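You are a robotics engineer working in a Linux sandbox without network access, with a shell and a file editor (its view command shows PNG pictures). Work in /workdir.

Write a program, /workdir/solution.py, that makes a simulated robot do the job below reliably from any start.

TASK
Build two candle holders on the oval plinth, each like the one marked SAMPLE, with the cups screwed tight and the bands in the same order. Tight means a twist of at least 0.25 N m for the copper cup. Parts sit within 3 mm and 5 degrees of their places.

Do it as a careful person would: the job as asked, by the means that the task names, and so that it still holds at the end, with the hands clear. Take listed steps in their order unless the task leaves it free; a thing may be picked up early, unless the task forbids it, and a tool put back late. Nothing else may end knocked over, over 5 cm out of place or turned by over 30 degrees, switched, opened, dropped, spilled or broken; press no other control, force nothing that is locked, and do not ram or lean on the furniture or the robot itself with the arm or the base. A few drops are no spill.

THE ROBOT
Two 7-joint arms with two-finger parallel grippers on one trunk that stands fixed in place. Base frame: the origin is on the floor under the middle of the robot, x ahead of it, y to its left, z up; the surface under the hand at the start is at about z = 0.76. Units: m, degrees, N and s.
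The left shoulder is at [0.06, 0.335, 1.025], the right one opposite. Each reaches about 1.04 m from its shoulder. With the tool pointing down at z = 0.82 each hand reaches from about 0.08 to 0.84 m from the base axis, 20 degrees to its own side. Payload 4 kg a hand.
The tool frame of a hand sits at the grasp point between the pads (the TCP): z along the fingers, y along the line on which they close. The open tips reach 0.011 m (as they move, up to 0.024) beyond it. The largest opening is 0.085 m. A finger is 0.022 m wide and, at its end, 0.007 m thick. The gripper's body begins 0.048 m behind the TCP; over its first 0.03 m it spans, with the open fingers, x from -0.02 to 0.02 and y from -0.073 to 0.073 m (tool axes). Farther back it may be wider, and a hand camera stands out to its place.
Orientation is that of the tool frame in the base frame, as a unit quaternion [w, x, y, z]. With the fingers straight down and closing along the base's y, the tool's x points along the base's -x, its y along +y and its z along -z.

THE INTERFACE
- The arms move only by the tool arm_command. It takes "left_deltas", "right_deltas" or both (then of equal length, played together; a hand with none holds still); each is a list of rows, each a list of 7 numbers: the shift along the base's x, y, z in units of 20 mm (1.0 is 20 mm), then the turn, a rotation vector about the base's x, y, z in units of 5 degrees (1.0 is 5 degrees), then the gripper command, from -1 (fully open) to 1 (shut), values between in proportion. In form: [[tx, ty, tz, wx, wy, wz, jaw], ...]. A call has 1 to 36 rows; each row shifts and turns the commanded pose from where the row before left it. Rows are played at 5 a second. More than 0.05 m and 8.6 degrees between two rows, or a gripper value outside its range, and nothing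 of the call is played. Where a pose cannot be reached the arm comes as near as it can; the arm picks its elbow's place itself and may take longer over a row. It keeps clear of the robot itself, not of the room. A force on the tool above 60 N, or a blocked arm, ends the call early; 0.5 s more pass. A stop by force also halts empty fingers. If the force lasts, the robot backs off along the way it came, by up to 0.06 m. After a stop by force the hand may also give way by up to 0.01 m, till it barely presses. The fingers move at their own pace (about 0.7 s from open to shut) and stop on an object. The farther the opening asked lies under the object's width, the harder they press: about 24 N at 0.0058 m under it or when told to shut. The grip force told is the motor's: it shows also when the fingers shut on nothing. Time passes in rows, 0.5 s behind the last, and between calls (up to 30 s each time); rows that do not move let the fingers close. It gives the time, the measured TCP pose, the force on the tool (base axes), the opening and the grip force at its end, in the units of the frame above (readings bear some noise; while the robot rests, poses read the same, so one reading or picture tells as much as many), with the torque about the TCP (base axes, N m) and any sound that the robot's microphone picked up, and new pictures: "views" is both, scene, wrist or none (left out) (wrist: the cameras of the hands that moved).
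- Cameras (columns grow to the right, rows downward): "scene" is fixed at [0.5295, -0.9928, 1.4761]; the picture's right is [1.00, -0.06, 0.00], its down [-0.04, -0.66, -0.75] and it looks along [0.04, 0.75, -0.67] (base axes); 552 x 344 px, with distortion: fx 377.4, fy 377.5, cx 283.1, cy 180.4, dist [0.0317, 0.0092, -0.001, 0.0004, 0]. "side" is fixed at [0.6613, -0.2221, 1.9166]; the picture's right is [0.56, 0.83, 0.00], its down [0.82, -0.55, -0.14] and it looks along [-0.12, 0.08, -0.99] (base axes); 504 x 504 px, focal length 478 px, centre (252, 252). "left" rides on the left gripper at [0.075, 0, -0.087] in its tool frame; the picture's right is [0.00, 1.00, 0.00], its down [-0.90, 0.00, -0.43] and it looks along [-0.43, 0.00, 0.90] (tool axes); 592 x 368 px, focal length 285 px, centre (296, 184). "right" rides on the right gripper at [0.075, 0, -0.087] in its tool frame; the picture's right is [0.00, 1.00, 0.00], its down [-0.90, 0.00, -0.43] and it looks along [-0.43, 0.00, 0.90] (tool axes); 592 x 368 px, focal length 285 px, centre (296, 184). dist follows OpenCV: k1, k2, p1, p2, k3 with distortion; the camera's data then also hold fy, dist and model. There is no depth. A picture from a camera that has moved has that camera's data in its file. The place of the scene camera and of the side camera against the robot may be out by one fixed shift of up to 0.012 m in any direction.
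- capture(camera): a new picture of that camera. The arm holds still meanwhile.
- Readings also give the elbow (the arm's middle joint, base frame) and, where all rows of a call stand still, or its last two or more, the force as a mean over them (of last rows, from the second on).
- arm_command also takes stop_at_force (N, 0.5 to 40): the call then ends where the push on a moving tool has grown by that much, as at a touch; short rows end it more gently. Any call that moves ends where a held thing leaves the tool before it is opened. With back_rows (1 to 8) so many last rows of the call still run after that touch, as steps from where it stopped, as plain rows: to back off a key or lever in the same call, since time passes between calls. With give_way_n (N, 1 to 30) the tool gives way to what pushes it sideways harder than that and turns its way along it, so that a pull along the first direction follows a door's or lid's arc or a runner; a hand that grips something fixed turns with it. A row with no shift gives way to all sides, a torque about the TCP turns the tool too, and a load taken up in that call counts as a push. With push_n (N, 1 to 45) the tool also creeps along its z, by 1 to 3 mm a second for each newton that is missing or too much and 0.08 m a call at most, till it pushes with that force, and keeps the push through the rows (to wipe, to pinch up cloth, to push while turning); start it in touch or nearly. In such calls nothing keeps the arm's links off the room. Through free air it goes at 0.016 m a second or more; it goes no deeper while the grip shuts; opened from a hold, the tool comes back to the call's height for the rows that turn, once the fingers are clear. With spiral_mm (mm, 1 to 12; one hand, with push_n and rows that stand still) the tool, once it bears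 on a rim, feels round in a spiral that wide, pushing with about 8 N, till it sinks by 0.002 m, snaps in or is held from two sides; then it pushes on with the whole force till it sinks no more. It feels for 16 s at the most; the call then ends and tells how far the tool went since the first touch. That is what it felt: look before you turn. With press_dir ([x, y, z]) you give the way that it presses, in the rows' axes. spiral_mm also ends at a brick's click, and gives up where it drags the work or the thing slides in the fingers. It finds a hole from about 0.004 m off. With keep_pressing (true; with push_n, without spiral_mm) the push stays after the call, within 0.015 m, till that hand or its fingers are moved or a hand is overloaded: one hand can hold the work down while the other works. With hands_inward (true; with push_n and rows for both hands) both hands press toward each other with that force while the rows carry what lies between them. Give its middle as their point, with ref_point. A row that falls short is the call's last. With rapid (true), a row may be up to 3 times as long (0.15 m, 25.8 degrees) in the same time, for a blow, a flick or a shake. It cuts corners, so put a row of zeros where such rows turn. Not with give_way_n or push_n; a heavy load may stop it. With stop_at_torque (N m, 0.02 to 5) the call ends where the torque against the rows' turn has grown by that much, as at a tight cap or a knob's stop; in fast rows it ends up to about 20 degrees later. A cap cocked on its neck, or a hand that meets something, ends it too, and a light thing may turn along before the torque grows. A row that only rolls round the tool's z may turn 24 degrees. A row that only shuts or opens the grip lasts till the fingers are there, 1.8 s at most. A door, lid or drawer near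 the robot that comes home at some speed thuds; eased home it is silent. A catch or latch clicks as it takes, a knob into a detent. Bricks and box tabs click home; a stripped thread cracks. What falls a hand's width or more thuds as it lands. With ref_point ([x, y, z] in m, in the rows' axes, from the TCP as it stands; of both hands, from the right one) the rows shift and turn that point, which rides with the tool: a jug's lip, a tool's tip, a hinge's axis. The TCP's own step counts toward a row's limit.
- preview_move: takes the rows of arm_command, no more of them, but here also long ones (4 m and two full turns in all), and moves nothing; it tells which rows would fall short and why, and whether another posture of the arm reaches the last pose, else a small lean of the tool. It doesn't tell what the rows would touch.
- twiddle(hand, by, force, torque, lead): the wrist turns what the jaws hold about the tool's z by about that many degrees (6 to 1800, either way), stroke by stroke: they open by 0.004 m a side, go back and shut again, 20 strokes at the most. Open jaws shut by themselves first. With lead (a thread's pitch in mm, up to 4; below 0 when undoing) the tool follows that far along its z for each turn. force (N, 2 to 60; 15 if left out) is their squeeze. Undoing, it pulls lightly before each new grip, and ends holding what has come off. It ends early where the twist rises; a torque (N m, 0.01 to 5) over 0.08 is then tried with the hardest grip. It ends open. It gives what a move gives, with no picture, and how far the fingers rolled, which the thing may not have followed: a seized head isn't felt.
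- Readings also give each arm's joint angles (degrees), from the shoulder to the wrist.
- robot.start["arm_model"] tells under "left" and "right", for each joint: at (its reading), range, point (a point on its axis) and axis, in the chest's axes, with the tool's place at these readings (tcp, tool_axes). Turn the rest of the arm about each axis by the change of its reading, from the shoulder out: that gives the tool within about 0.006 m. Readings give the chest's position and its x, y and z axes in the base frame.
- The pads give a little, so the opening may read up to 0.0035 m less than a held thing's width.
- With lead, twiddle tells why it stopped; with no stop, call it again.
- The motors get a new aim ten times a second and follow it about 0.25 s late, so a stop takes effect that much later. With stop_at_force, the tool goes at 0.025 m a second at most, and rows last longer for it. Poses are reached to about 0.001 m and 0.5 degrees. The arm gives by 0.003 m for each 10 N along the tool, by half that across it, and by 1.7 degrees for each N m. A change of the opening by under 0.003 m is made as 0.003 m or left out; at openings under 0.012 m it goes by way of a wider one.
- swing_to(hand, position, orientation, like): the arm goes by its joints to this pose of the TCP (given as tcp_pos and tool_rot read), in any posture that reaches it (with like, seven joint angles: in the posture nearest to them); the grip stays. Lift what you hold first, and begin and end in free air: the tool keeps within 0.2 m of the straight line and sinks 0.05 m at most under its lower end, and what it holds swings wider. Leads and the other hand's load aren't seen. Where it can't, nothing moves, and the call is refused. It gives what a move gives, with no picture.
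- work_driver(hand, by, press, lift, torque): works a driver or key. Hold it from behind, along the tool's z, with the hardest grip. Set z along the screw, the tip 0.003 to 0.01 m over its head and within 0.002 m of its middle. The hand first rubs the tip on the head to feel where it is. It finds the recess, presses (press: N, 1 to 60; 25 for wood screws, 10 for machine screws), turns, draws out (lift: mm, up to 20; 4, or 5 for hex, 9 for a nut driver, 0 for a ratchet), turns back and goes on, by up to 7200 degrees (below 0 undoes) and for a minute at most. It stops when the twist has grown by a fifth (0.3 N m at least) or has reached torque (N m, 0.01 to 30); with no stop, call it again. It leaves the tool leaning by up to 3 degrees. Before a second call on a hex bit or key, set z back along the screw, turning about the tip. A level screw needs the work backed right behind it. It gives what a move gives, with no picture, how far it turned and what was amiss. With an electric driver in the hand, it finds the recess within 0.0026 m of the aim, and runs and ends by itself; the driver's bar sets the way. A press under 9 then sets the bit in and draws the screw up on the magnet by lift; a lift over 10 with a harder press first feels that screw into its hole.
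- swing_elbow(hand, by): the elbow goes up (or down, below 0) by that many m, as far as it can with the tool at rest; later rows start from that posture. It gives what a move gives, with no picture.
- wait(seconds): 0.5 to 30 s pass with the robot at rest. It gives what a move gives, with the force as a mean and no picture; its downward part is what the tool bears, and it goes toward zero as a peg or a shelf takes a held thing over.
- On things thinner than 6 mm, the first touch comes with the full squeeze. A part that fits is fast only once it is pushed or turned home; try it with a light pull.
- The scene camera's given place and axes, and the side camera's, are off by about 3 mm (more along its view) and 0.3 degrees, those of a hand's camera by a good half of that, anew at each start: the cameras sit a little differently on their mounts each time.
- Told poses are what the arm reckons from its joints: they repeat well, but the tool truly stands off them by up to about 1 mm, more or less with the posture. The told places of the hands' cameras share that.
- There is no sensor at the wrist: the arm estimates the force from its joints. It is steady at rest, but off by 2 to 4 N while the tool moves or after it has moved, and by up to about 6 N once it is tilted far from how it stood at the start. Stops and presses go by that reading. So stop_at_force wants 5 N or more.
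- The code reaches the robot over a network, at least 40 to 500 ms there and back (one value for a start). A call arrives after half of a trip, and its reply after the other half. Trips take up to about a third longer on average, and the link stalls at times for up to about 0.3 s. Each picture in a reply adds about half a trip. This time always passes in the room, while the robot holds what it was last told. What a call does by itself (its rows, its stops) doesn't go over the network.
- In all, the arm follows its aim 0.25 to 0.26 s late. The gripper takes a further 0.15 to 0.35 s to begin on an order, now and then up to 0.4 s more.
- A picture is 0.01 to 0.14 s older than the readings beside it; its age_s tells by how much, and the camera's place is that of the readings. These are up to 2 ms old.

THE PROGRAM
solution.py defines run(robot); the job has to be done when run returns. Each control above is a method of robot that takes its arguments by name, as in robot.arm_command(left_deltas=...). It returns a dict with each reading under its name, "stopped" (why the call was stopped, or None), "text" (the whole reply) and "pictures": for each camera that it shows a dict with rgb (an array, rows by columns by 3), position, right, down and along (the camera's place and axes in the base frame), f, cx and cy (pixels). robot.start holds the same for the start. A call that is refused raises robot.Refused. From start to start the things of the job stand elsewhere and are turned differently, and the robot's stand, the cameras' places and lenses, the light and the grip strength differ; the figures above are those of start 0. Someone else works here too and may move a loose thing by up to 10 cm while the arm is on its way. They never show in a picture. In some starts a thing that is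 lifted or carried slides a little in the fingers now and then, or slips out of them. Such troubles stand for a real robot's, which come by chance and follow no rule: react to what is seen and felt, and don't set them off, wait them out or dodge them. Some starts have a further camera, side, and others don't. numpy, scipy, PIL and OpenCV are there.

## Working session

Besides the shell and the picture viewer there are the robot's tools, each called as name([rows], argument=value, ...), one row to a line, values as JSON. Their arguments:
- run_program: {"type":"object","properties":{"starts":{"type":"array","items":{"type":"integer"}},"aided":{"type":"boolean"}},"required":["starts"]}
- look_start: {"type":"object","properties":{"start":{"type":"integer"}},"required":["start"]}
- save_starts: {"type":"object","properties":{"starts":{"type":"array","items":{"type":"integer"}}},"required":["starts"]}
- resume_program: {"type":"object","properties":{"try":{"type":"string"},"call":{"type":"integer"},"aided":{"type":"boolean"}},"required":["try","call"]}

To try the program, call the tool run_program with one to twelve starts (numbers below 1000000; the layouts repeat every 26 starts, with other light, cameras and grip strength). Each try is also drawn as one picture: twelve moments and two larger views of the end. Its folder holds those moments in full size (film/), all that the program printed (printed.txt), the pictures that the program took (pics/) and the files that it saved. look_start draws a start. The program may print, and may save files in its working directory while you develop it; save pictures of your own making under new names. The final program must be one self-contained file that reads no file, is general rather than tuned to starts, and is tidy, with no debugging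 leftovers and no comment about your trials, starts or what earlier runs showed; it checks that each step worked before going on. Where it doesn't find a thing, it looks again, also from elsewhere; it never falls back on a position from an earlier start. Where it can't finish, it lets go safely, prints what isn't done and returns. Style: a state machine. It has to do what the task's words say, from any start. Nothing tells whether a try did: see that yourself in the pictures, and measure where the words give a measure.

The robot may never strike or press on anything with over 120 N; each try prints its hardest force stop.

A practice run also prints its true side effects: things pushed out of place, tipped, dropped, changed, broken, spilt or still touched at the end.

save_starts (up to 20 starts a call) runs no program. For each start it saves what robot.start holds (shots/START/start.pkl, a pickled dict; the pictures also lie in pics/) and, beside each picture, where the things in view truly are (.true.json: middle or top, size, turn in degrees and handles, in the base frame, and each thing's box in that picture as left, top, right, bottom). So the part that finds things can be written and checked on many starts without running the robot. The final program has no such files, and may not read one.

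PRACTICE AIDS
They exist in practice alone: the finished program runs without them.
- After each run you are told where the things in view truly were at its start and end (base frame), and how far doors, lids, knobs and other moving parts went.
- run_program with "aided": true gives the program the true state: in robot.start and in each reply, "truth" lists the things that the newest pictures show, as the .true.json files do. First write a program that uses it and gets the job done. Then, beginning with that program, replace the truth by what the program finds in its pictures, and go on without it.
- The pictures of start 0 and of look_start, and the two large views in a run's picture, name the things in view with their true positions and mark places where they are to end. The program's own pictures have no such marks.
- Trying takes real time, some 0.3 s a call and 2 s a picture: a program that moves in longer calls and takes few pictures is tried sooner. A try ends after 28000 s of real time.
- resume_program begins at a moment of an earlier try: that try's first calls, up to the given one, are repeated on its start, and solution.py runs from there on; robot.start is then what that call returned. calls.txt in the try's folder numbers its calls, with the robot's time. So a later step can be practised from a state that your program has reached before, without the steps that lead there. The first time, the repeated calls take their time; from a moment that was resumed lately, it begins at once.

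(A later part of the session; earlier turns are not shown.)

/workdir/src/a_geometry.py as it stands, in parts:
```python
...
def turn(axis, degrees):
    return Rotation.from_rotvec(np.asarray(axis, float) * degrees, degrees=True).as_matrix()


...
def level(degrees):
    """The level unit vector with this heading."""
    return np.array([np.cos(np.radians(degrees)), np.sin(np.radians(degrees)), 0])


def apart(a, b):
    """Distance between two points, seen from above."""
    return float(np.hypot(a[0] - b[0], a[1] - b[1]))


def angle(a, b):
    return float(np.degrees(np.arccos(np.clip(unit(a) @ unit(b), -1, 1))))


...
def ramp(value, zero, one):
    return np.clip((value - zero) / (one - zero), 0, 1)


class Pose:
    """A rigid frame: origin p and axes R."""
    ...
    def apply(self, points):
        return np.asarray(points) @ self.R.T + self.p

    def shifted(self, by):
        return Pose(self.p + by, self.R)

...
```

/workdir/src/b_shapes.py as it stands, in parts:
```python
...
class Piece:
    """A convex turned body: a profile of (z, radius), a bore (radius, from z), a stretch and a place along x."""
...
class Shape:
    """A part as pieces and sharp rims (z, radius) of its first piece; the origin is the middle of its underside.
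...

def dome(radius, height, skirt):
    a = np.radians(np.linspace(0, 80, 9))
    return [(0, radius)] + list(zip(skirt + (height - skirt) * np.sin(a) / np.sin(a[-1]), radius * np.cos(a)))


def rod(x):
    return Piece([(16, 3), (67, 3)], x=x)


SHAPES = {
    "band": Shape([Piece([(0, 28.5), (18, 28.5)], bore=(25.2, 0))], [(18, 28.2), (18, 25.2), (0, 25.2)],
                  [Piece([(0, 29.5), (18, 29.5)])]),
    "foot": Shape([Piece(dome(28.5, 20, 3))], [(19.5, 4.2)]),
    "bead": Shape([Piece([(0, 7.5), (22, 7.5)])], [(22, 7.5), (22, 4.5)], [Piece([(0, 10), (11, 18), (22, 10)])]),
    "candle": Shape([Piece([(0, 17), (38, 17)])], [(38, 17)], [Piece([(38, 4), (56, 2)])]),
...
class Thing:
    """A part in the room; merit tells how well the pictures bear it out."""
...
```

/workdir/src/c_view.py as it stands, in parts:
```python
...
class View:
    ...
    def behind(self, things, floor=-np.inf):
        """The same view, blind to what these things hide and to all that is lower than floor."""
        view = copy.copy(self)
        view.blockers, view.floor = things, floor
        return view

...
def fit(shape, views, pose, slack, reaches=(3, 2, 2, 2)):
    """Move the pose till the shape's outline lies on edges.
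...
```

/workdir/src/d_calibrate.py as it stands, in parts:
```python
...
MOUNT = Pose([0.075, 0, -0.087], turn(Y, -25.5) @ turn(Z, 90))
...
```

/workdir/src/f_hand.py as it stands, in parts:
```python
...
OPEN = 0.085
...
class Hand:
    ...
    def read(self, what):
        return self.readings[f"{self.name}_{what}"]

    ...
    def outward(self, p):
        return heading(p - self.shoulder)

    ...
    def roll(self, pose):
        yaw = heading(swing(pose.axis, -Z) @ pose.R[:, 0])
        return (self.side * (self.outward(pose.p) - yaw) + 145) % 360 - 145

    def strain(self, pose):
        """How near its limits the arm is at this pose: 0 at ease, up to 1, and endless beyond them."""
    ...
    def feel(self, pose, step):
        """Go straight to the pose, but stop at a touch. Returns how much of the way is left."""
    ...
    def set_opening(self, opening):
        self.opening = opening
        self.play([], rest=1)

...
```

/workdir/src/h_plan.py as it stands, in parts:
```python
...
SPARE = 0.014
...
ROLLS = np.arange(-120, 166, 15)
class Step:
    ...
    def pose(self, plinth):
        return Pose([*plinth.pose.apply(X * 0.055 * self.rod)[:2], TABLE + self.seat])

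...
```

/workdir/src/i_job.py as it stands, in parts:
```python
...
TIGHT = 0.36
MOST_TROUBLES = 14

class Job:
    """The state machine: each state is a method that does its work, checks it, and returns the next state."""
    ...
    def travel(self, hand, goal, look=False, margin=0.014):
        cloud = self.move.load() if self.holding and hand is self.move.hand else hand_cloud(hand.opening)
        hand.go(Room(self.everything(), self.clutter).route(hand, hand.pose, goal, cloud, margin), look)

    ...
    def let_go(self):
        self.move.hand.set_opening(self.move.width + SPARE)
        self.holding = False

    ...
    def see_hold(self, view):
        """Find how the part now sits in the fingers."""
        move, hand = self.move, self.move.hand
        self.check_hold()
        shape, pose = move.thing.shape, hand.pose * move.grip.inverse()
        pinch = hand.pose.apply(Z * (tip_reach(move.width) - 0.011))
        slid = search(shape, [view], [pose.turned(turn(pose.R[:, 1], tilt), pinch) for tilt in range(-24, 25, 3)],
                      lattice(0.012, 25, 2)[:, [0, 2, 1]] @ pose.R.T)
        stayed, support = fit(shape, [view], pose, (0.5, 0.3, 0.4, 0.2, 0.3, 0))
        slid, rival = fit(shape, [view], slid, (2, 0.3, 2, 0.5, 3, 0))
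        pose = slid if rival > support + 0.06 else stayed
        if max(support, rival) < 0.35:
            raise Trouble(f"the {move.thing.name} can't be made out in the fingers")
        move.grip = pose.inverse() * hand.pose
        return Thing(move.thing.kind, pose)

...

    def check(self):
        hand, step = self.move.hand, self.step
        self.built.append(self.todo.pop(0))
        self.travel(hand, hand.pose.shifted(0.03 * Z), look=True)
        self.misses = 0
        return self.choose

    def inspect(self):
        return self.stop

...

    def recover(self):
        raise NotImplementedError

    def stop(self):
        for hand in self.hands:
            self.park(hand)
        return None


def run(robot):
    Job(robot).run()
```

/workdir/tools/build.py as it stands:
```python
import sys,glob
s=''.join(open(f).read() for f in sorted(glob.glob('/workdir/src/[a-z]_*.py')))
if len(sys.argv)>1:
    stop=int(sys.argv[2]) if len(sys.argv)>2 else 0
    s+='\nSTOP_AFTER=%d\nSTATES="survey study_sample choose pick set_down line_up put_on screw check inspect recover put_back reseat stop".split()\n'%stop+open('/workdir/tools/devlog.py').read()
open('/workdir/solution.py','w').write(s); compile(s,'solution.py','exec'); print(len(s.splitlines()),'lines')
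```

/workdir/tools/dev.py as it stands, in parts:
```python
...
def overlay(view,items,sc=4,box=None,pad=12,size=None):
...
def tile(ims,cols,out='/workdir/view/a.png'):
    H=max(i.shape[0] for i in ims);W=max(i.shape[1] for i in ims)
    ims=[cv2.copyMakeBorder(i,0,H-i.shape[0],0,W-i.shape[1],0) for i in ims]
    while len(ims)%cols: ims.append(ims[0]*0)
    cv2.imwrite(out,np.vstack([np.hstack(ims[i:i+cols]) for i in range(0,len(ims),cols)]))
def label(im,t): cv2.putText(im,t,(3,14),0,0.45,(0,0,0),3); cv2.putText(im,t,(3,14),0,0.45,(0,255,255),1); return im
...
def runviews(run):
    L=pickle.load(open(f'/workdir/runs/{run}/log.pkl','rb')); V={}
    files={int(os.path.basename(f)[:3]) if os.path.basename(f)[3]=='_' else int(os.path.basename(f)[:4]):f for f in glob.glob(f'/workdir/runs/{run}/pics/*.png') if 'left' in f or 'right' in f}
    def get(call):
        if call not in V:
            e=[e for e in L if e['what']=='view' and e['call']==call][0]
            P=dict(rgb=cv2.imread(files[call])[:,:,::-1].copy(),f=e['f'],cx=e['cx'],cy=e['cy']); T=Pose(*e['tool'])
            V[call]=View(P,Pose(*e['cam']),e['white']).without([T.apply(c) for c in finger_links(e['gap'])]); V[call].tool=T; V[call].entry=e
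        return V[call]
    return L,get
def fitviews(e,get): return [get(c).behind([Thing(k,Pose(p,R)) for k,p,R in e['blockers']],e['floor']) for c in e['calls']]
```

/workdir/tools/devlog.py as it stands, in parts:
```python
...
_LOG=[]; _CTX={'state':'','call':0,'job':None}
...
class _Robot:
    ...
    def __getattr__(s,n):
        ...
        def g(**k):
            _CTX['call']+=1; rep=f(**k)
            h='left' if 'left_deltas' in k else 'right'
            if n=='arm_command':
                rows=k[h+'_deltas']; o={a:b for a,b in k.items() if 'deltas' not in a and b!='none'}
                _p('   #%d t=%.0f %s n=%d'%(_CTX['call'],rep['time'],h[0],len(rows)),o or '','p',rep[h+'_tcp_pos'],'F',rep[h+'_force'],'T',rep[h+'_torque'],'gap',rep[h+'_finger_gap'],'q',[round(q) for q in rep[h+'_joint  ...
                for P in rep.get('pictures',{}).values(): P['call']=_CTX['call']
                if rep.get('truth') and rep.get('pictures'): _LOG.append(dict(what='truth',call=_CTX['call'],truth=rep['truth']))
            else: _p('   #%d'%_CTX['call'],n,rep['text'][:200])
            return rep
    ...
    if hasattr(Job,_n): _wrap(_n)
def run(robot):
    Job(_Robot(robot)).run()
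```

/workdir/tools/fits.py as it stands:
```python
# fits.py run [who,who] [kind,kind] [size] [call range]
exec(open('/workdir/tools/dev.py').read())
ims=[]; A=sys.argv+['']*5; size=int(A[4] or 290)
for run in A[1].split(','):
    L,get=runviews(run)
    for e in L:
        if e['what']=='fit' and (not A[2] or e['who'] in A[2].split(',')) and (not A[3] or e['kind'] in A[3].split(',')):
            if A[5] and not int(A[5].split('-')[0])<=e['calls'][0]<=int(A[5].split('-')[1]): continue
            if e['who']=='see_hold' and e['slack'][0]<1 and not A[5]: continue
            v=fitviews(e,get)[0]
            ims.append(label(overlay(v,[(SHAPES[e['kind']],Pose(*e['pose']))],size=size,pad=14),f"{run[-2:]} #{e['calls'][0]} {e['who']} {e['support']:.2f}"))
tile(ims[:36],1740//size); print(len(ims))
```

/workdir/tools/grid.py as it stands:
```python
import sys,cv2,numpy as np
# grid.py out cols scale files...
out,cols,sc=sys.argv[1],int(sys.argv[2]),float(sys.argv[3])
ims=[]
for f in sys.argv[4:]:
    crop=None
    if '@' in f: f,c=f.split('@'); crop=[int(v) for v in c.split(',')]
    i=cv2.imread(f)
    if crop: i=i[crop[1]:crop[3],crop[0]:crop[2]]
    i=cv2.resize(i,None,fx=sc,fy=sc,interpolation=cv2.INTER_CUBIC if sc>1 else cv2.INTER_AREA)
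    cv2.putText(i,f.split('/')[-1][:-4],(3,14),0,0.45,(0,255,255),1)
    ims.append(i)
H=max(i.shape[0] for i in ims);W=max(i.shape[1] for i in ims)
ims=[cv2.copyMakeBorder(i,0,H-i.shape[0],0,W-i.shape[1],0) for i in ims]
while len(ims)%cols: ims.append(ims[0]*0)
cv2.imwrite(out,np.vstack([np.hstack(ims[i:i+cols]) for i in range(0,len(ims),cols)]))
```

```bash
cd /workdir && ls runs/013_start1 runs/013_start1/pics | head -70; head -40 runs/013_start1/calls.txt; cat runs/013_start1/pics/$(ls runs/013_start1/pics | grep json | sed -n 8p); nproc; free -g
```

```text
runs/013_start1:
calls.txt
film
film.png
log.pkl
pics
printed.txt
solution.py
trace.txt

runs/013_start1/pics:
000_left.json
000_left.png
000_right.json
000_right.png
000_scene.json
000_scene.png
000_side.json
000_side.png
002_left.json
002_left.png
004_left.json
004_left.png
005_left.json
005_left.png
009_right.json
009_right.png
011_right.json
011_right.png
012_right.json
012_right.png
014_right.json
014_right.png
015_right.json
015_right.png
018_right.json
018_right.png
021_right.json
021_right.png
028_right.json
028_right.png
037_right.json
037_right.png
040_right.json
040_right.png
047_right.json
047_right.png
056_right.json
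056_right.png
059_right.json
059_right.png
065_right.json
065_right.png
074_right.json
074_right.png
076_right.json
076_right.png
082_right.json
082_right.png
091_right.json
091_right.png
1 1.2 s arm_command
2 7.6 s arm_command
3 10.8 s arm_command
4 15.5 s arm_command
5 18.4 s arm_command
6 19.2 s arm_command
7 25.6 s arm_command
8 28.0 s arm_command
9 32.0 s arm_command
10 34.8 s arm_command
11 39.4 s arm_command
12 42.2 s arm_command
13 53.8 s arm_command
14 54.4 s preview_move
15 59.2 s arm_command
16 60.8 s arm_command
17 61.6 s arm_command
18 64.4 s arm_command
19 66.2 s arm_command
20 70.2 s arm_command
21 71.4 s arm_command
22 72.3 s arm_command
23 73.2 s arm_command
24 76.0 s arm_command
25 79.3 s arm_command
26 80.9 s arm_command
27 82.8 s arm_command
28 83.2 s preview_move
29 88.4 s arm_command
30 90.4 s arm_command
31 91.2 s arm_command
32 93.9 s arm_command
33 95.8 s arm_command
34 99.7 s arm_command
35 101.7 s arm_command
36 103.4 s arm_command
37 104.1 s arm_command
38 106.9 s arm_command
39 110.2 s arm_command
40 111.4 s arm_command
{"position": [0.5884, -0.0012, 1.1499], "right": [-0.0026, -1.0, 0.0014], "down": [-1.0, 0.0026, 0.0018], "along": [-0.0018, -0.0014, -1.0], "f": 284.8, "cx": 296.0, "cy": 184.0, "age_s": 0.092}2
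               total        used        free      shared  buff/cache   available
Mem:               3           0           3           0           0           3
Swap:              0           0           0
```

```bash
cd /workdir && python3 - <<'E'
s=open('tools/dev.py').read()
old=s[s.index("    files={int("):s.index("    def get(call):")]
new='''    F=[f for f in glob.glob(f'/workdir/runs/{run}/pics/*.png') if ('left' in f or 'right' in f) and not os.path.basename(f).startswith('000_')]
    F.sort(key=lambda f:int(os.path.basename(f).split('_')[0]))
    C=[e['call'] for e in L if e['what']=='pic'] or [e['call'] for e in L if e['what']=='truth']
    files=dict(zip(C,F[len(F)-len(C):] if 'resum' in run else F))
'''
open('tools/dev.py','w').write(s.replace(old,new))
s=open('tools/devlog.py').read()
s=s.replace("                if rep.get('truth') and","                if rep.get('pictures'): _LOG.append(dict(what='pic',call=_CTX['call']))\n                if rep.get('truth') and")
s=s.replace("def run(robot):\n    Job(_Robot(robot)).run()","Job.report=lambda self: print('left:',[s.name for s in self.todo][:1],len(self.todo),'troubles',self.troubles)\ndef run(robot):\n    Job(_Robot(robot)).run()")
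open('tools/devlog.py','w').write(s)
E
python3 tools/fits.py 013_start1,013_start2,013_start13 pick,see_hold foot 290
```

```text
13
```

View /workdir/view/a.png

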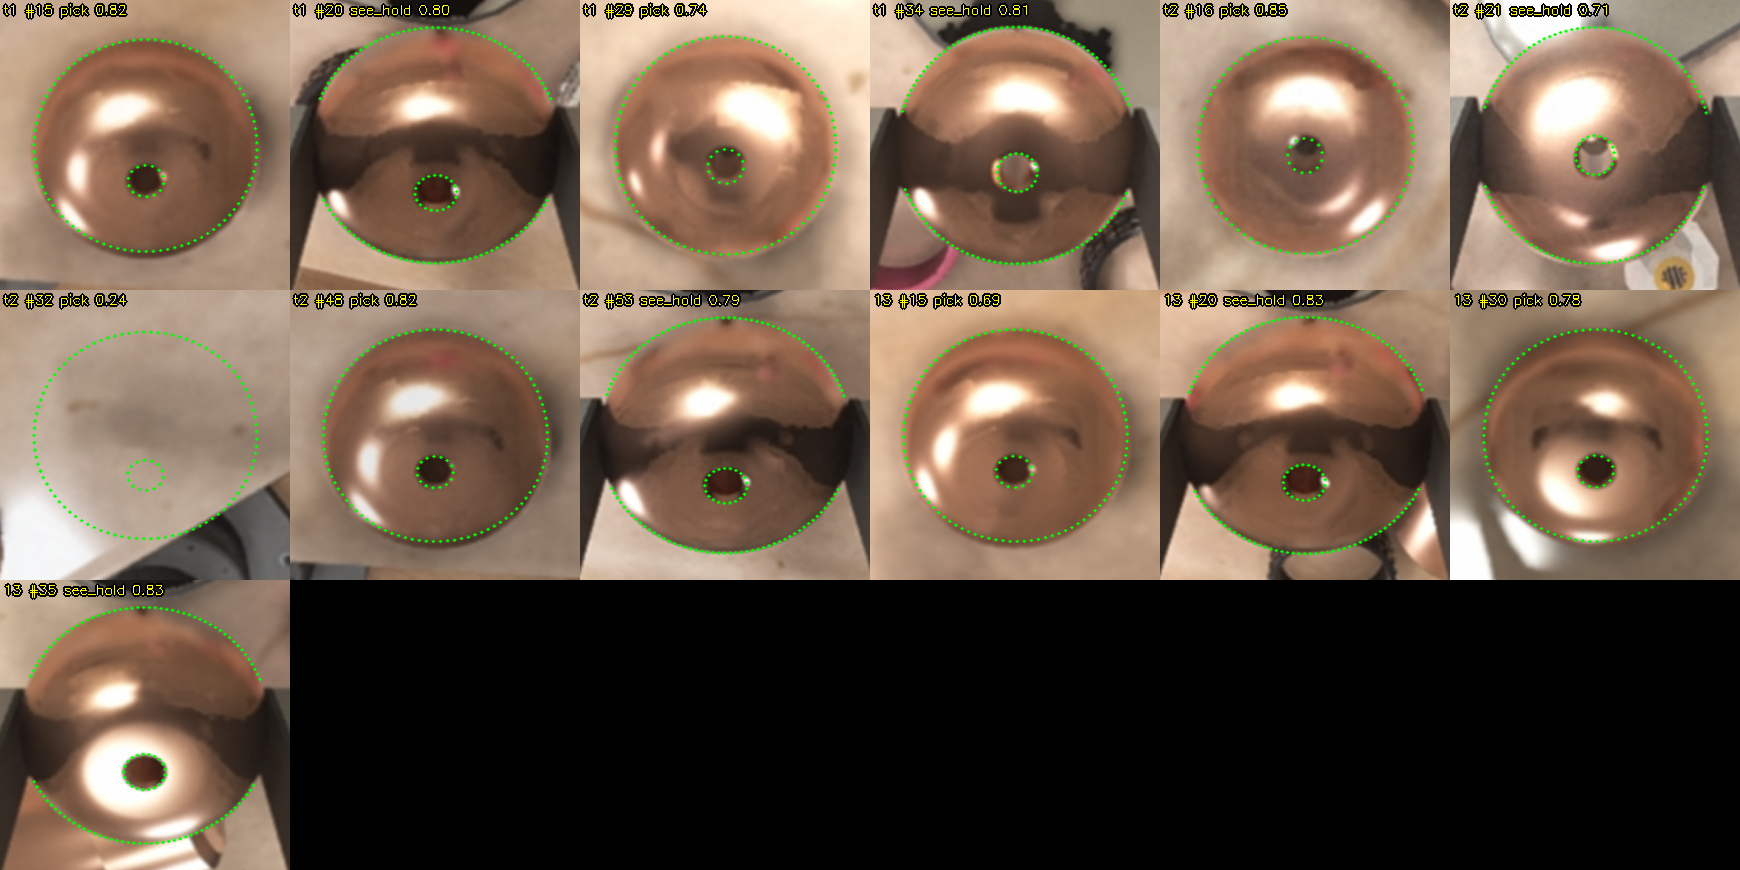

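```bash
cd /workdir && cat > tools/dims.py <<'E'
# helper: optimise shape params over logged fits
exec(open('/workdir/tools/dev.py').read())
from scipy.optimize import minimize
def cases(runs,kind,who,minsup=0.45,pred=lambda e:True):
    C=[]
    for run in runs:
        L,get=runviews(run)
        for e in L:
            if e['what']=='fit' and e['kind']==kind and e['who'] in who and e['support']>minsup and pred(e):
                if e['who']=='see_hold' and e['slack'][0]>1: continue
                C.append((e,fitviews(e,get)))
    return C
def score(shape,C,verbose=False):
    S=[]
    for e,V in C:
        start=Pose(*e['start']) if e['who']=='see_hold' else Pose([*e['pose'][0][:2],e['start'][0][2]],e['pose'][1])
        sl=list(e['slack'])
        p,s=fit(shape,V,start,sl,(2,2,1.5)); S.append(s)
        if verbose: print(e['who'],np.round((p.p-start.p)@start.R*1000,2),'%.2f -> %.2f'%(e['support'],s))
    return np.mean(S)
def optimise(make,x0,steps,C,rounds=3):
    x=np.array(x0,float); best=score(make(*x),C); print(x,best); steps=np.array(steps,float)
    for r in range(rounds):
        for i in range(len(x)):
            for sgn in (1,-1):
                imp=False
                while steps[i]:
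                    y=x.copy(); y[i]+=sgn*steps[i]; s=score(make(*y),C)
                    if s>best: x,best,imp=y,s,True
                    else: break
                if imp: break
        print(x,best); steps/=2
    return x
E
cat > /tmp/d1.py <<'E'
exec(open('/workdir/tools/dims.py').read())
R=['013_start1','013_start2','013_start13']
C=cases(R,'foot',('pick','see_hold'),0.3)
def make(radius,skirt,power,top,hole):
    a=np.radians(np.linspace(0,80,9))
    prof=[(0,radius)]+list(zip(skirt+(20-skirt)*(np.sin(a)/np.sin(a[-1]))**power,radius*np.cos(a)**power))
    return Shape([Piece(prof)],[(top,hole)])
x=optimise(make,(28.5,3,1,19.5,4.2),(0.2,1,0.1,0.5,0.2),C)
score(make(*x),C,True)
C=cases(R,'bead',('pick','see_hold'),0.3)
def make(r,top,hole):
    return Shape([Piece([(0, r), (top, r)])], [(top, r), (top, hole)])
x=optimise(make,(7.5,22,4.5),(0.2,0.4,0.2),C)
score(make(*x),C,True)
E
time python3 /tmp/d1.py; python3 tools/fits.py 013_start1,013_start2,013_start13 pick,see_hold bead 290
```

```text
[28.5  3.   1.  19.5  4.2] 0.6838163479980698
[28.5  6.   1.  17.5  4.2] 0.7689639308192944
[28.6  6.   1.  17.5  4.2] 0.7720652743210662
[28.6  6.   1.  17.5  4.2] 0.7720652743210662
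pick [-0.19 -0.15  0.12] 0.82 -> 0.83
see_hold [-0.03  0.19  0.07] 0.47 -> 0.71
pick [ 0.14 -0.73 -0.05] 0.74 -> 0.71
see_hold [0.26 0.24 0.29] 0.78 -> 0.81
pick [-0.08 -0.05 -0.12] 0.85 -> 0.76
see_hold [0.19 0.17 0.01] 0.69 -> 0.63
pick [-0.15 -0.34  0.04] 0.82 -> 0.83
see_hold [ 0.22 -0.22 -0.08] 0.50 -> 0.76
pick [-0.17 -0.12  0.09] 0.69 -> 0.87
see_hold [0.05 0.05 0.01] 0.61 -> 0.78
pick [-0.04 -0.05 -0.07] 0.78 -> 0.79
see_hold [-0.11 -0.12  0.08] 0.57 -> 0.78
[ 7.5 22.   4.5] 0.8266230390884033
[ 7.3 22.   4.7] 0.8429963981236126
[ 7.4 22.2  4.6] 0.8545480216749688
[ 7.4 22.   4.6] 0.8573131887236608
pick [-0.06 -0.   -0.03] 0.80 -> 0.84
see_hold [-0.16  0.26 -0.06] 0.86 -> 0.92
pick [ 0.02 -0.02 -0.06] 0.86 -> 0.87
see_hold [-0.09 -0.72  0.  ] 0.84 -> 0.90
pick [-0.05 -0.01 -0.04] 0.85 -> 0.89
see_hold [-0.33  0.13  0.03] 0.87 -> 0.91
pick [-0.   -0.   -0.02] 0.86 -> 0.89
see_hold [-0.52  0.57  0.15] 0.88 -> 0.93
pick [ 0.   -0.02 -0.05] 0.82 -> 0.87
see_hold [ 0.15 -0.55 -0.13] 0.85 -> 0.88
pick [-0.06 -0.13  0.04] 0.90 -> 0.83
see_hold [ 0.09 -0.65  0.  ] 0.68 -> 0.55
12
real	0m3.272s
user	0m3.113s
sys	0m0.336s
```

View /workdir/view/a.png

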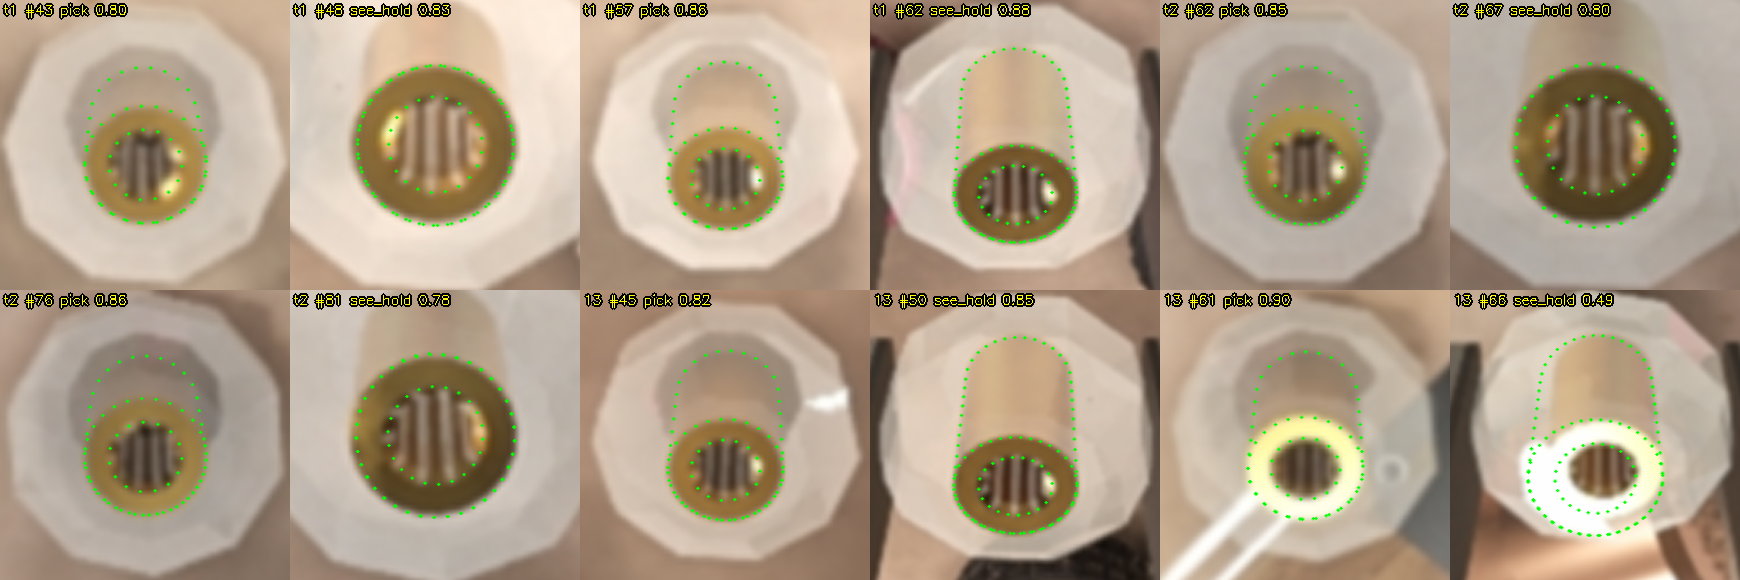

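```bash
cd /workdir && cat > /tmp/d1.py <<'E'
exec(open('/workdir/tools/dims.py').read())
R=['013_start1','013_start2','013_start13']
C=cases(R,'foot',('pick','see_hold'),0.3)
def make(radius,skirt,power,H,top,hole,base):
    a=np.radians(np.linspace(0,80,9))
    prof=[(0,radius-base)]+list(zip(skirt+(H-skirt)*(np.sin(a)/np.sin(a[-1]))**power,radius*np.cos(a)**power))
    return Shape([Piece(prof)],[(min(top,H),hole)])
for x0 in [(28.5,6,1,18,18,4.2,0),(28.5,3,0.8,18,18,4.2,0),(28.5,4,0.7,20,20,4.2,0),(28.5,7,1.1,20,20,4.2,0),(28.5,1,0.7,18,18,4.2,0)]:
  x=optimise(make,x0,(0.2,1,0.1,1,0.5,0.2,0.5),C,4); print()
E
python3 /tmp/d1.py; python3 tools/grid.py view/a.png 3 4 runs/013_start1/pics/015_right.png@220,120,370,330 runs/013_start13/pics/015_right.png@220,120,370,330 2>&1 | tail -1; ls runs/013_start13/pics | head -30 | tr '\n' ' '
```

```text
[28.5  6.   1.  18.  18.   4.2  0. ] 0.7041849592900534
[28.7  7.   1.  18.  18.   3.8  0. ] 0.7338473279593863
[28.5   7.    0.95 18.   18.    3.8   0.  ] 0.7489494332788026
[28.5    6.75   0.925 18.25  18.25   3.75   0.   ] 0.7582821018831404
[28.475   6.75    0.925  18.5    18.4375  3.75    0.    ] 0.7615965611683265

[28.5  3.   0.8 18.  18.   4.2  0. ] 0.7261775638379531
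[28.7  4.   0.8 18.  18.   3.8  0. ] 0.7534865809425804
[28.6  4.   0.8 18.5 18.5  3.8  0. ] 0.766637139122413
[28.55  4.25  0.8  18.5  18.5   3.8   0.  ] 0.7723166147470502
[28.525  4.375  0.8   18.375 18.5    3.8    0.   ] 0.7741566169088329

[28.5  4.   0.7 20.  20.   4.2  0. ] 0.7596723558005403
[28.3  4.   0.7 20.  17.5  4.2  0. ] 0.8128469222161915
[28.3  4.   0.7 20.5 17.5  4.2  0. ] 0.8163159755602817
[28.2   4.    0.7  20.75 17.5   4.2   0.  ] 0.8239035568795955
[28.2    4.     0.7   20.875 17.5    4.2    0.   ] 0.8244123580666528

[28.5  7.   1.1 20.  20.   4.2  0. ] 0.7317119402623398
[28.5  7.   0.9 20.  17.5  4.2  0. ] 0.7656173080341784
[28.4   7.    0.85 20.   17.5   4.2   0.  ] 0.7775150810024692
[28.35   7.     0.825 20.    17.5    4.2    0.   ] 0.7843949386586525
[28.325  7.     0.825 20.    17.5    4.2    0.   ] 0.7878699290477078

[28.5  1.   0.7 18.  18.   4.2  0. ] 0.7333630779826588
[28.7  2.   0.6 18.  18.   3.8  0. ] 0.7684359240491158
[28.6  2.   0.6 18.  18.   3.8  0. ] 0.7785631762239751
[28.6  2.   0.6 18.  18.   3.8  0. ] 0.7785631762239751
[28.6     2.      0.6    18.     18.      3.8    -0.0625] 0.7794959405281547

000_left.json 000_left.png 000_right.json 000_right.png 000_scene.json 000_scene.png 000_side.json 000_side.png 002_left.json 002_left.png 004_left.json 004_left.png 005_left.json 005_left.png 009_right.json 009_right.png 011_right.json 011_right.png 012_right.json 012_right.png 014_right.json 014_right.png 015_right.json 015_right.png 018_right.json 018_right.png 021_right.json 021_right.png 028_right.json 028_right.png 
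```

View /workdir/view/a.png

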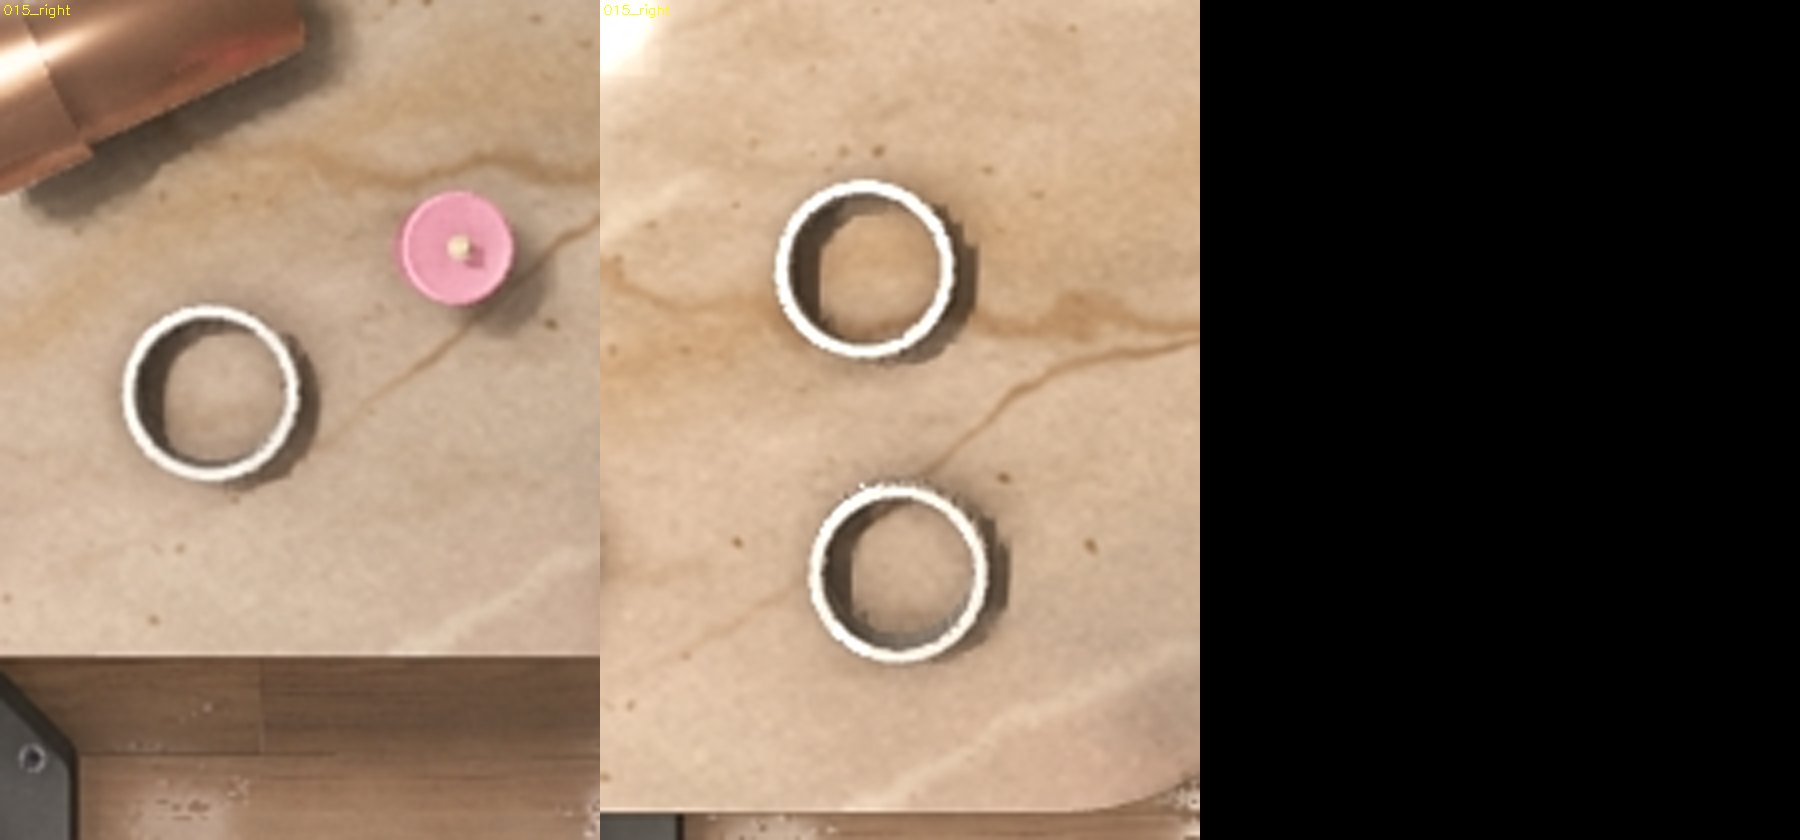

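```bash
cd /workdir && cat > /tmp/d2.py <<'E'
exec(open('/workdir/tools/dims.py').read())
ims=[]
for run in ['013_start1','013_start2','013_start13']:
    L,get=runviews(run)
    E=[e for e in L if e['what']=='view' and e['state']=='line_up']
    F=[e for e in L if e['what']=='fit' and e['who']=='see_seat']
    for e in F[2:4]:
        v=get(e['calls'][0]); P=Pose(*e['pose'])
        items=[(SHAPES['plinth'],P)]+[(SHAPES[k],Pose(p,R)) for k,p,R in e['blockers'][1:]]
        ims.append(label(overlay(v,items,size=580,pad=5),run+' %.2f'%e['support']))
tile(ims,3)
E
python3 /tmp/d2.py
```

```text
(no output)
```

View /workdir/view/a.png

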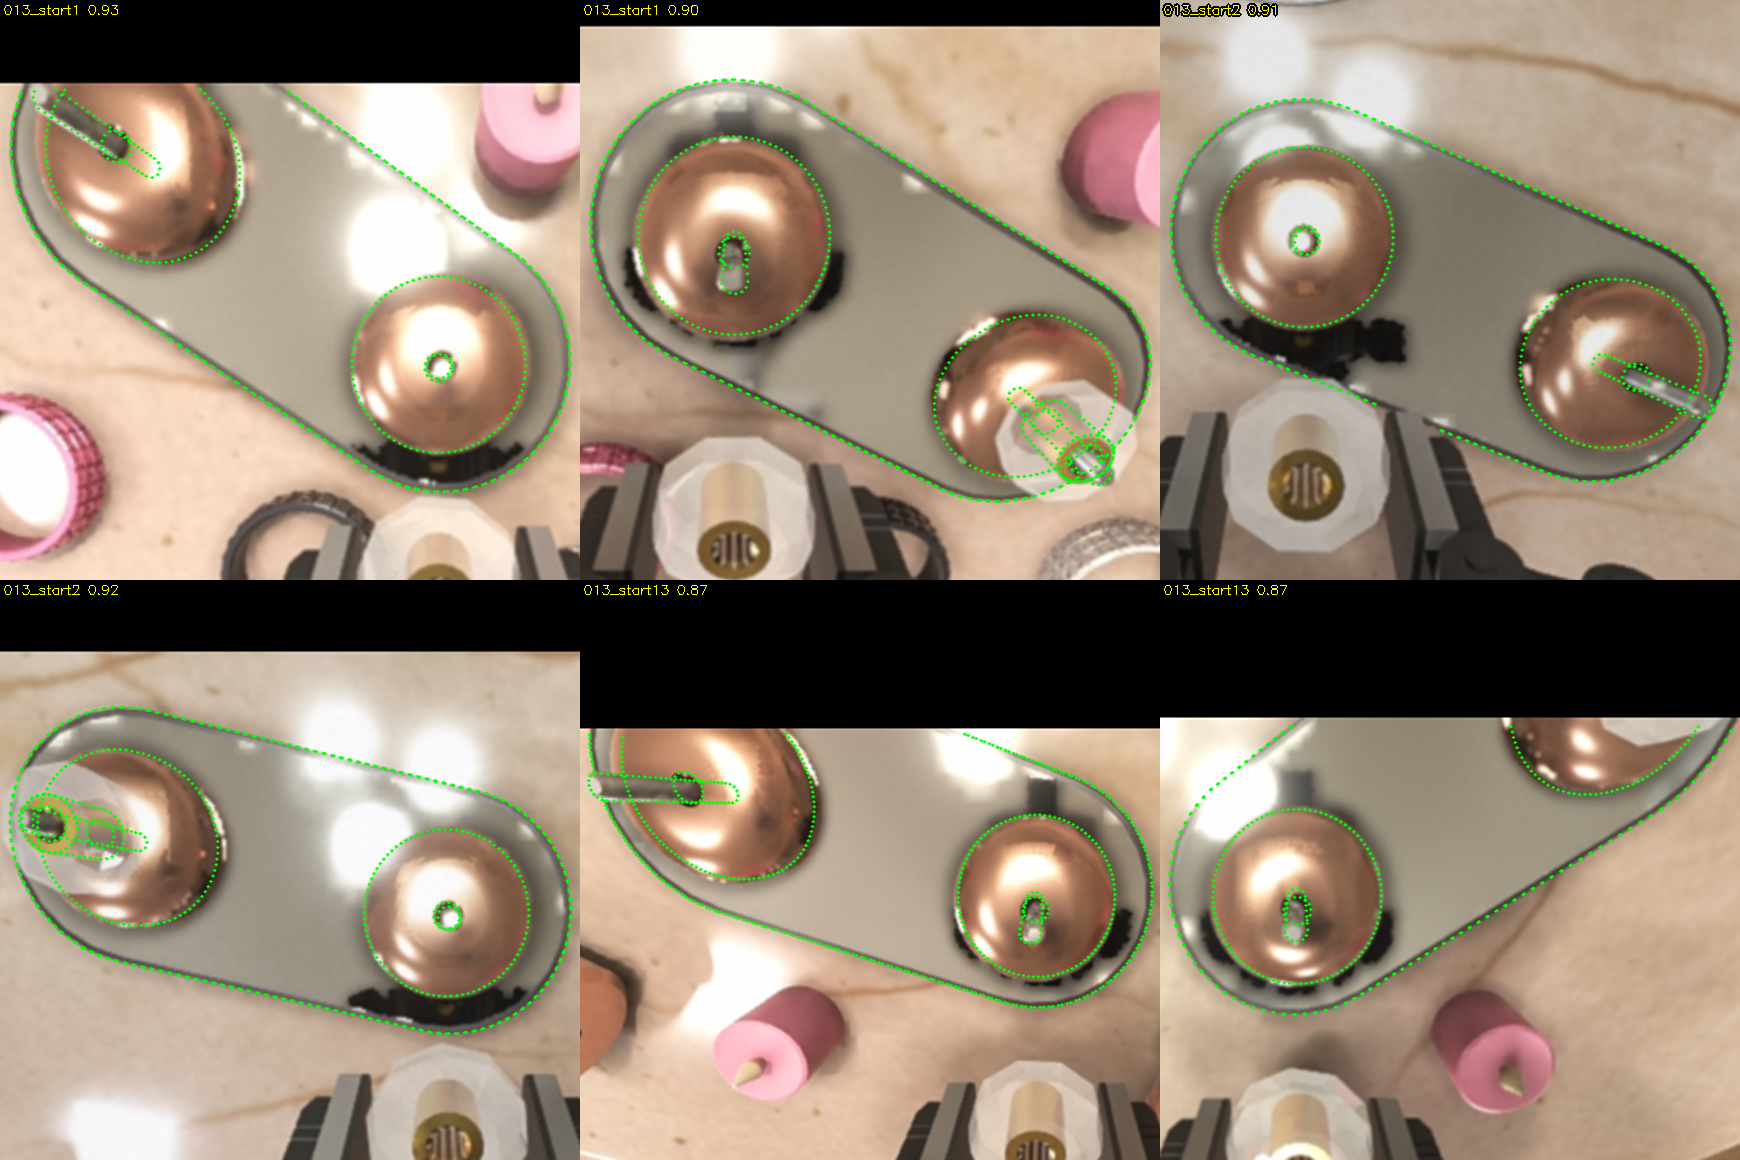

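```bash
cd /workdir && cat > /tmp/d1.py <<'E'
exec(open('/workdir/tools/dims.py').read())
R=['013_start1','013_start2','013_start13']
C=cases(R,'foot',('pick','see_hold'),0.3)
for run in R:
    L,get=runviews(run)
    for e in [e for e in L if e['what']=='fit' and e['who']=='see_seat'][1:]:
        T=[Thing(k,Pose(p,R_)) for k,p,R_ in e['blockers']]
        for t in T[1:]:
            if t.kind=='foot':
                P=Pose(*e['pose']); c=min([P.apply(X*0.055*s) for s in (1,-1)],key=lambda c:apart(c,t.pose.p)); c[2]=0.776
                C.append((dict(who='pick',pose=(c,np.eye(3)),start=(c,np.eye(3)),slack=(1,1,0.2,0,0,0),support=0),[get(e['calls'][0]).behind([u for u in T if u is not t])]))
print(len(C))
Zs=[0,4,8,12,16,18.5,20]
def make(*r):
    return Shape([Piece(list(zip(Zs,r[:7])),bore=(r[8],0))],[(r[7],r[8]+0.1)])
x=optimise(make,(28.4,28.4,27.5,25,20,14,6,20,3.9),(0.2,0.2,0.4,0.6,1,1,1,0,0.2),C,5)
x=optimise(make,x,(0.2,0.2,0.4,0.6,1,1,1,0,0.2),C,4)
score(make(*x),C[:12],True)
E
python3 /tmp/d1.py
```

```text
27
[28.4 28.4 27.5 25.  20.  14.   6.  20.   3.9] 0.6868047917812268
[28.4 28.2 27.5 26.2 20.  14.   6.  20.   4.5] 0.7337108529489332
[28.4 28.2 27.3 26.2 20.  14.   6.  20.   4.5] 0.7384899620597649
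[28.4  28.2  27.3  26.35 20.   14.    6.   20.    4.5 ] 0.7419128662852822
[28.375 28.225 27.3   26.35  20.    14.     6.    20.     4.475] 0.7450923095163177
[28.375 28.225 27.275 26.35  20.    14.     6.    20.     4.475] 0.7451623788218174
[28.375 28.225 27.275 26.35  20.    14.     6.    20.     4.475] 0.7451623788218174
[28.375 28.225 27.275 26.35  20.    14.     6.    20.     4.475] 0.7451623788218174
[28.375 28.225 27.275 26.35  20.    14.     6.    20.     4.475] 0.7451623788218174
[28.375 28.225 27.375 26.35  20.    14.     6.    20.     4.475] 0.745464438865763
[28.375 28.225 27.375 26.35  20.    14.     6.    20.     4.475] 0.745464438865763
pick [0.11 0.03 0.28] 0.82 -> 0.83
see_hold [ 0.09  0.1  -0.03] 0.47 -> 0.67
pick [ 0.23 -0.03 -0.12] 0.74 -> 0.78
see_hold [0.38 0.08 0.24] 0.78 -> 0.73
pick [ 0.18  0.12 -0.01] 0.85 -> 0.84
see_hold [0.15 0.21 0.07] 0.69 -> 0.65
pick [ 0.12 -0.07  0.25] 0.82 -> 0.82
see_hold [ 0.39 -0.14 -0.08] 0.50 -> 0.71
pick [0.1  0.14 0.14] 0.69 -> 0.84
see_hold [ 0.28  0.11 -0.04] 0.61 -> 0.79
pick [ 0.2  -0.05 -0.02] 0.78 -> 0.79
see_hold [ 0.1  -0.17 -0.07] 0.57 -> 0.80
```

```bash
cd /workdir && python3 - <<'E'
import re
s=open('src/b_shapes.py').read()
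a=s.index("def dome("); b=s.index("def rod(")
s=s[:a]+s[b:]
s=s.replace('''    "foot": Shape([Piece(dome(28.5, 20, 3))], [(19.5, 4.2)]),
    "bead": Shape([Piece([(0, 7.5), (22, 7.5)])], [(22, 7.5), (22, 4.5)], [Piece([(0, 10), (11, 18), (22, 10)])]),''','''    "foot": Shape([Piece([(0, 28.4), (4, 28.3), (8, 27.4), (12, 26), (16, 21), (18.5, 14), (20, 6)])], [(20, 4.5)]),
    "bead": Shape([Piece([(0, 7.4), (22, 7.4)])], [(22, 7.4), (22, 4.6)], [Piece([(0, 10), (11, 18), (22, 10)])]),''')
open('src/b_shapes.py','w').write(s)

s=open('src/i_job.py').read()
s=s.replace('''        pose = slid if rival > support + 0.06 else stayed
''','''        pose = slid if rival > support + 0.06 + 0.005 * angle(slid.axis, stayed.axis) else stayed
''')
a=s.index("    def check(self):"); b=s.index("    def inspect(self):")
s=s[:a]+'''    def look_at(self, hand, target):
        """A slanting view of a point on a holder, from a side that the arm reaches and the other holder leaves free."""
        other = max((self.plinth.pose.apply(X * 0.055 * rod) for rod in (-1, 1)), key=lambda p: apart(p, target))
        choices = []
        for yaw in hand.outward(target) - hand.side * ROLLS:
            R = turn(Z, yaw) @ turn(Y, 19.5) @ np.diag([1.0, -1, -1])
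            tool = Pose(target - R @ (MOUNT.p + 0.23 * MOUNT.axis), R)
            hidden = ramp(angle(level(yaw), (other - target) * [1, 1, 0]), 70, 40)
            choices.append((hand.strain(tool) + 3 * hidden + abs(hand.roll(tool) - hand.roll(hand.pose)) / 200, tool))
        self.travel(hand, min(choices, key=lambda choice: choice[0])[1], look=True)
        return hand.view()

    def check(self):
        hand, step = self.move.hand, self.step
        self.built.append(self.todo.pop(0))
        self.travel(hand, hand.pose.shifted(0.01 * Z))
        hand.opening = OPEN
        thing = step.thing(self.plinth)
        view = self.look_at(hand, thing.middle)
        views = [view.behind([other.thing(self.plinth) for other in self.built[:-1]])]
        pose, support = fit(thing.shape, views, thing.pose, (1, 1, 2, 2, 2, 0))
        self.misses = 0
        return self.choose

'''+s[b:]
a=s.index("    def recover(self):"); b=s.index("    def stop(self):")
s=s[:a]+'''    def recover(self):
        if self.move:
            hand = self.move.hand
            if self.holding:
                self.travel(hand, hand.pose.shifted(0.01 * Z))
                self.move.end = self.move.start
                return self.put_back
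            hand.set_opening(max(hand.opening, self.move.width + SPARE))
            self.travel(hand, hand.pose.shifted(0.03 * Z))
        return self.survey

    def put_back(self):
        move, hand = self.move, self.move.hand
        tool = move.start * move.grip
        self.travel(hand, tool.shifted(0.015 * Z))
        hand.feel(tool.shifted(-0.003 * Z), 0.002)
        self.let_go()
        return self.recover

'''+s[b:]
s=s.replace("MOST_TROUBLES = 14","MOST_TROUBLES = 4")
open('src/i_job.py','w').write(s)
E
python3 tools/build.py dev
```

```text
1404 lines
```

run_program(starts=[1,13], aided=true)

```text
start 1: the program ran to its end; ended at 468 s after 167 calls; force stops 2, the hardest at 92 N; side effects: ch cup a on the floor; ch band3 b on the floor; picture: runs/014_start1/film.png
truly, at the start (base frame, m): oval plinth middle [0.64, -0.095, 0.794], turned -90.0 degrees; domed foot middle [0.568, 0.137, 0.77], turned -171.0 degrees; crystal bead middle [0.539, 0.06, 0.771], turned 114.0 degrees; silver rhinestone band middle [0.54, 0.389, 0.769], turned 79.0 degrees; black rhinestone band middle [0.593, 0.273, 0.769], turned 162.0 degrees; pink rhinestone band middle [0.522, -0.044, 0.769], turned 125.0 degrees; silver rhinestone band middle [0.498, 0.253, 0.769], turned 56.0 degrees; pink flameless candle middle [0.715, -0.134, 0.788], turned 170.0 degrees; domed foot middle [0.499, -0.304, 0.77], turned 51.0 degrees; crystal bead middle [0.655, 0.058, 0.771], turned 173.0 degrees; silver rhinestone band middle [0.545, -0.419, 0.769], turned -137.0 degrees; black rhinestone band middle [0.549, -0.151, 0.769], turned 4.0 degrees; pink rhinestone band middle [0.676, -0.271, 0.769], turned -74.0 degrees; silver rhinestone band middle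 [0.587, -0.247, 0.769], turned 81.0 degrees; pink flameless candle middle [0.593, -0.497, 0.788], turned -4.0 degrees; copper cup middle [0.718, 0.164, 0.787], turned 67.0 degrees
truly, at the end (base frame, m): 
The sample's bands, from below: ['silver', 'black', 'pink', 'silver']
screw: the right arm fell short
line_up: the holder is not where it was
pick: the right arm was stopped: stopped in row 12 (right hand): the force on the tool passed its limit at 92 N (the readings are from after the stop); the commanded pose is now the measured one
pick: the right arm was stopped: stopped in row 21 (right hand): the force on the tool passed its limit at 80 N (the readings are from after the stop); the commanded pose is now the measured one
left: ['cup'] 12 troubles 4

start 13: the program ran to its end; ended at 633 s after 196 calls; force stops 0; side effects: none; picture: runs/014_start13/film.png
truly, at the start (base frame, m): oval plinth middle [0.614, -0.059, 0.794], turned -87.0 degrees; domed foot middle [0.634, 0.172, 0.77], turned 150.0 degrees; crystal bead middle [0.414, -0.064, 0.771], turned -131.0 degrees; silver rhinestone band middle [0.431, 0.332, 0.769], turned -33.0 degrees; black rhinestone band middle [0.625, 0.311, 0.769], turned -47.0 degrees; pink rhinestone band middle [0.517, 0.222, 0.769], turned -117.0 degrees; silver rhinestone band middle [0.551, 0.432, 0.769], turned 91.0 degrees; pink flameless candle middle [0.526, -0.038, 0.788], turned -62.0 degrees; domed foot middle [0.487, -0.314, 0.77], turned -2.0 degrees; crystal bead middle [0.509, -0.113, 0.771], turned 58.0 degrees; silver rhinestone band middle [0.589, -0.438, 0.769], turned 108.0 degrees; black rhinestone band middle [0.457, -0.187, 0.769], turned -99.0 degrees; pink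 rhinestone band middle [0.655, -0.212, 0.769], turned -84.0 degrees; silver rhinestone band middle [0.489, -0.449, 0.769], turned -8.0 degrees; pink flameless candle middle [0.636, -0.299, 0.788], turned 65.0 degrees; copper cup middle [0.511, 0.092, 0.787], turned 83.0 degrees
truly, at the end (base frame, m): oval plinth middle [0.635, -0.106, 0.794], turned -58.0 degrees; domed foot middle [0.606, -0.059, 0.786], turned 156.0 degrees; crystal bead middle [0.605, -0.059, 0.807], turned -131.0 degrees; silver rhinestone band middle [0.431, 0.332, 0.769], turned -33.0 degrees; black rhinestone band middle [0.625, 0.311, 0.769], turned -47.0 degrees; pink rhinestone band middle [0.517, 0.222, 0.769], turned -117.0 degrees; silver rhinestone band middle [0.551, 0.432, 0.769], turned 91.0 degrees; pink flameless candle middle [0.512, -0.036, 0.788], turned -53.0 degrees; domed foot middle [0.665, -0.152, 0.786], turned 26.0 degrees; crystal bead middle [0.664, -0.154, 0.807], turned 62.0 degrees; silver rhinestone band middle [0.589, -0.438, 0.769], turned 108.0 degrees; black rhinestone band middle [0.457, -0.187, 0.769], turned -99.0 degrees; pink rhinestone band middle [0.659, -0.225, 0.769], turned -94.0 degrees; silver rhinestone band middle [0.489, -0.449, 0.769], turned -8.0 degrees; pink flameless candle middle [0.636, -0.299, 0.788], turned 65.0 degrees; copper cup middle [0.616, -0.114, 0.832], turned 142.0 degrees
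The sample's bands, from below: ['silver', 'black', 'pink', 'silver']
screw: the right arm fell short
screw: the left arm fell short
Can't find a cup.
left: ['cup'] 12 troubles 2
```

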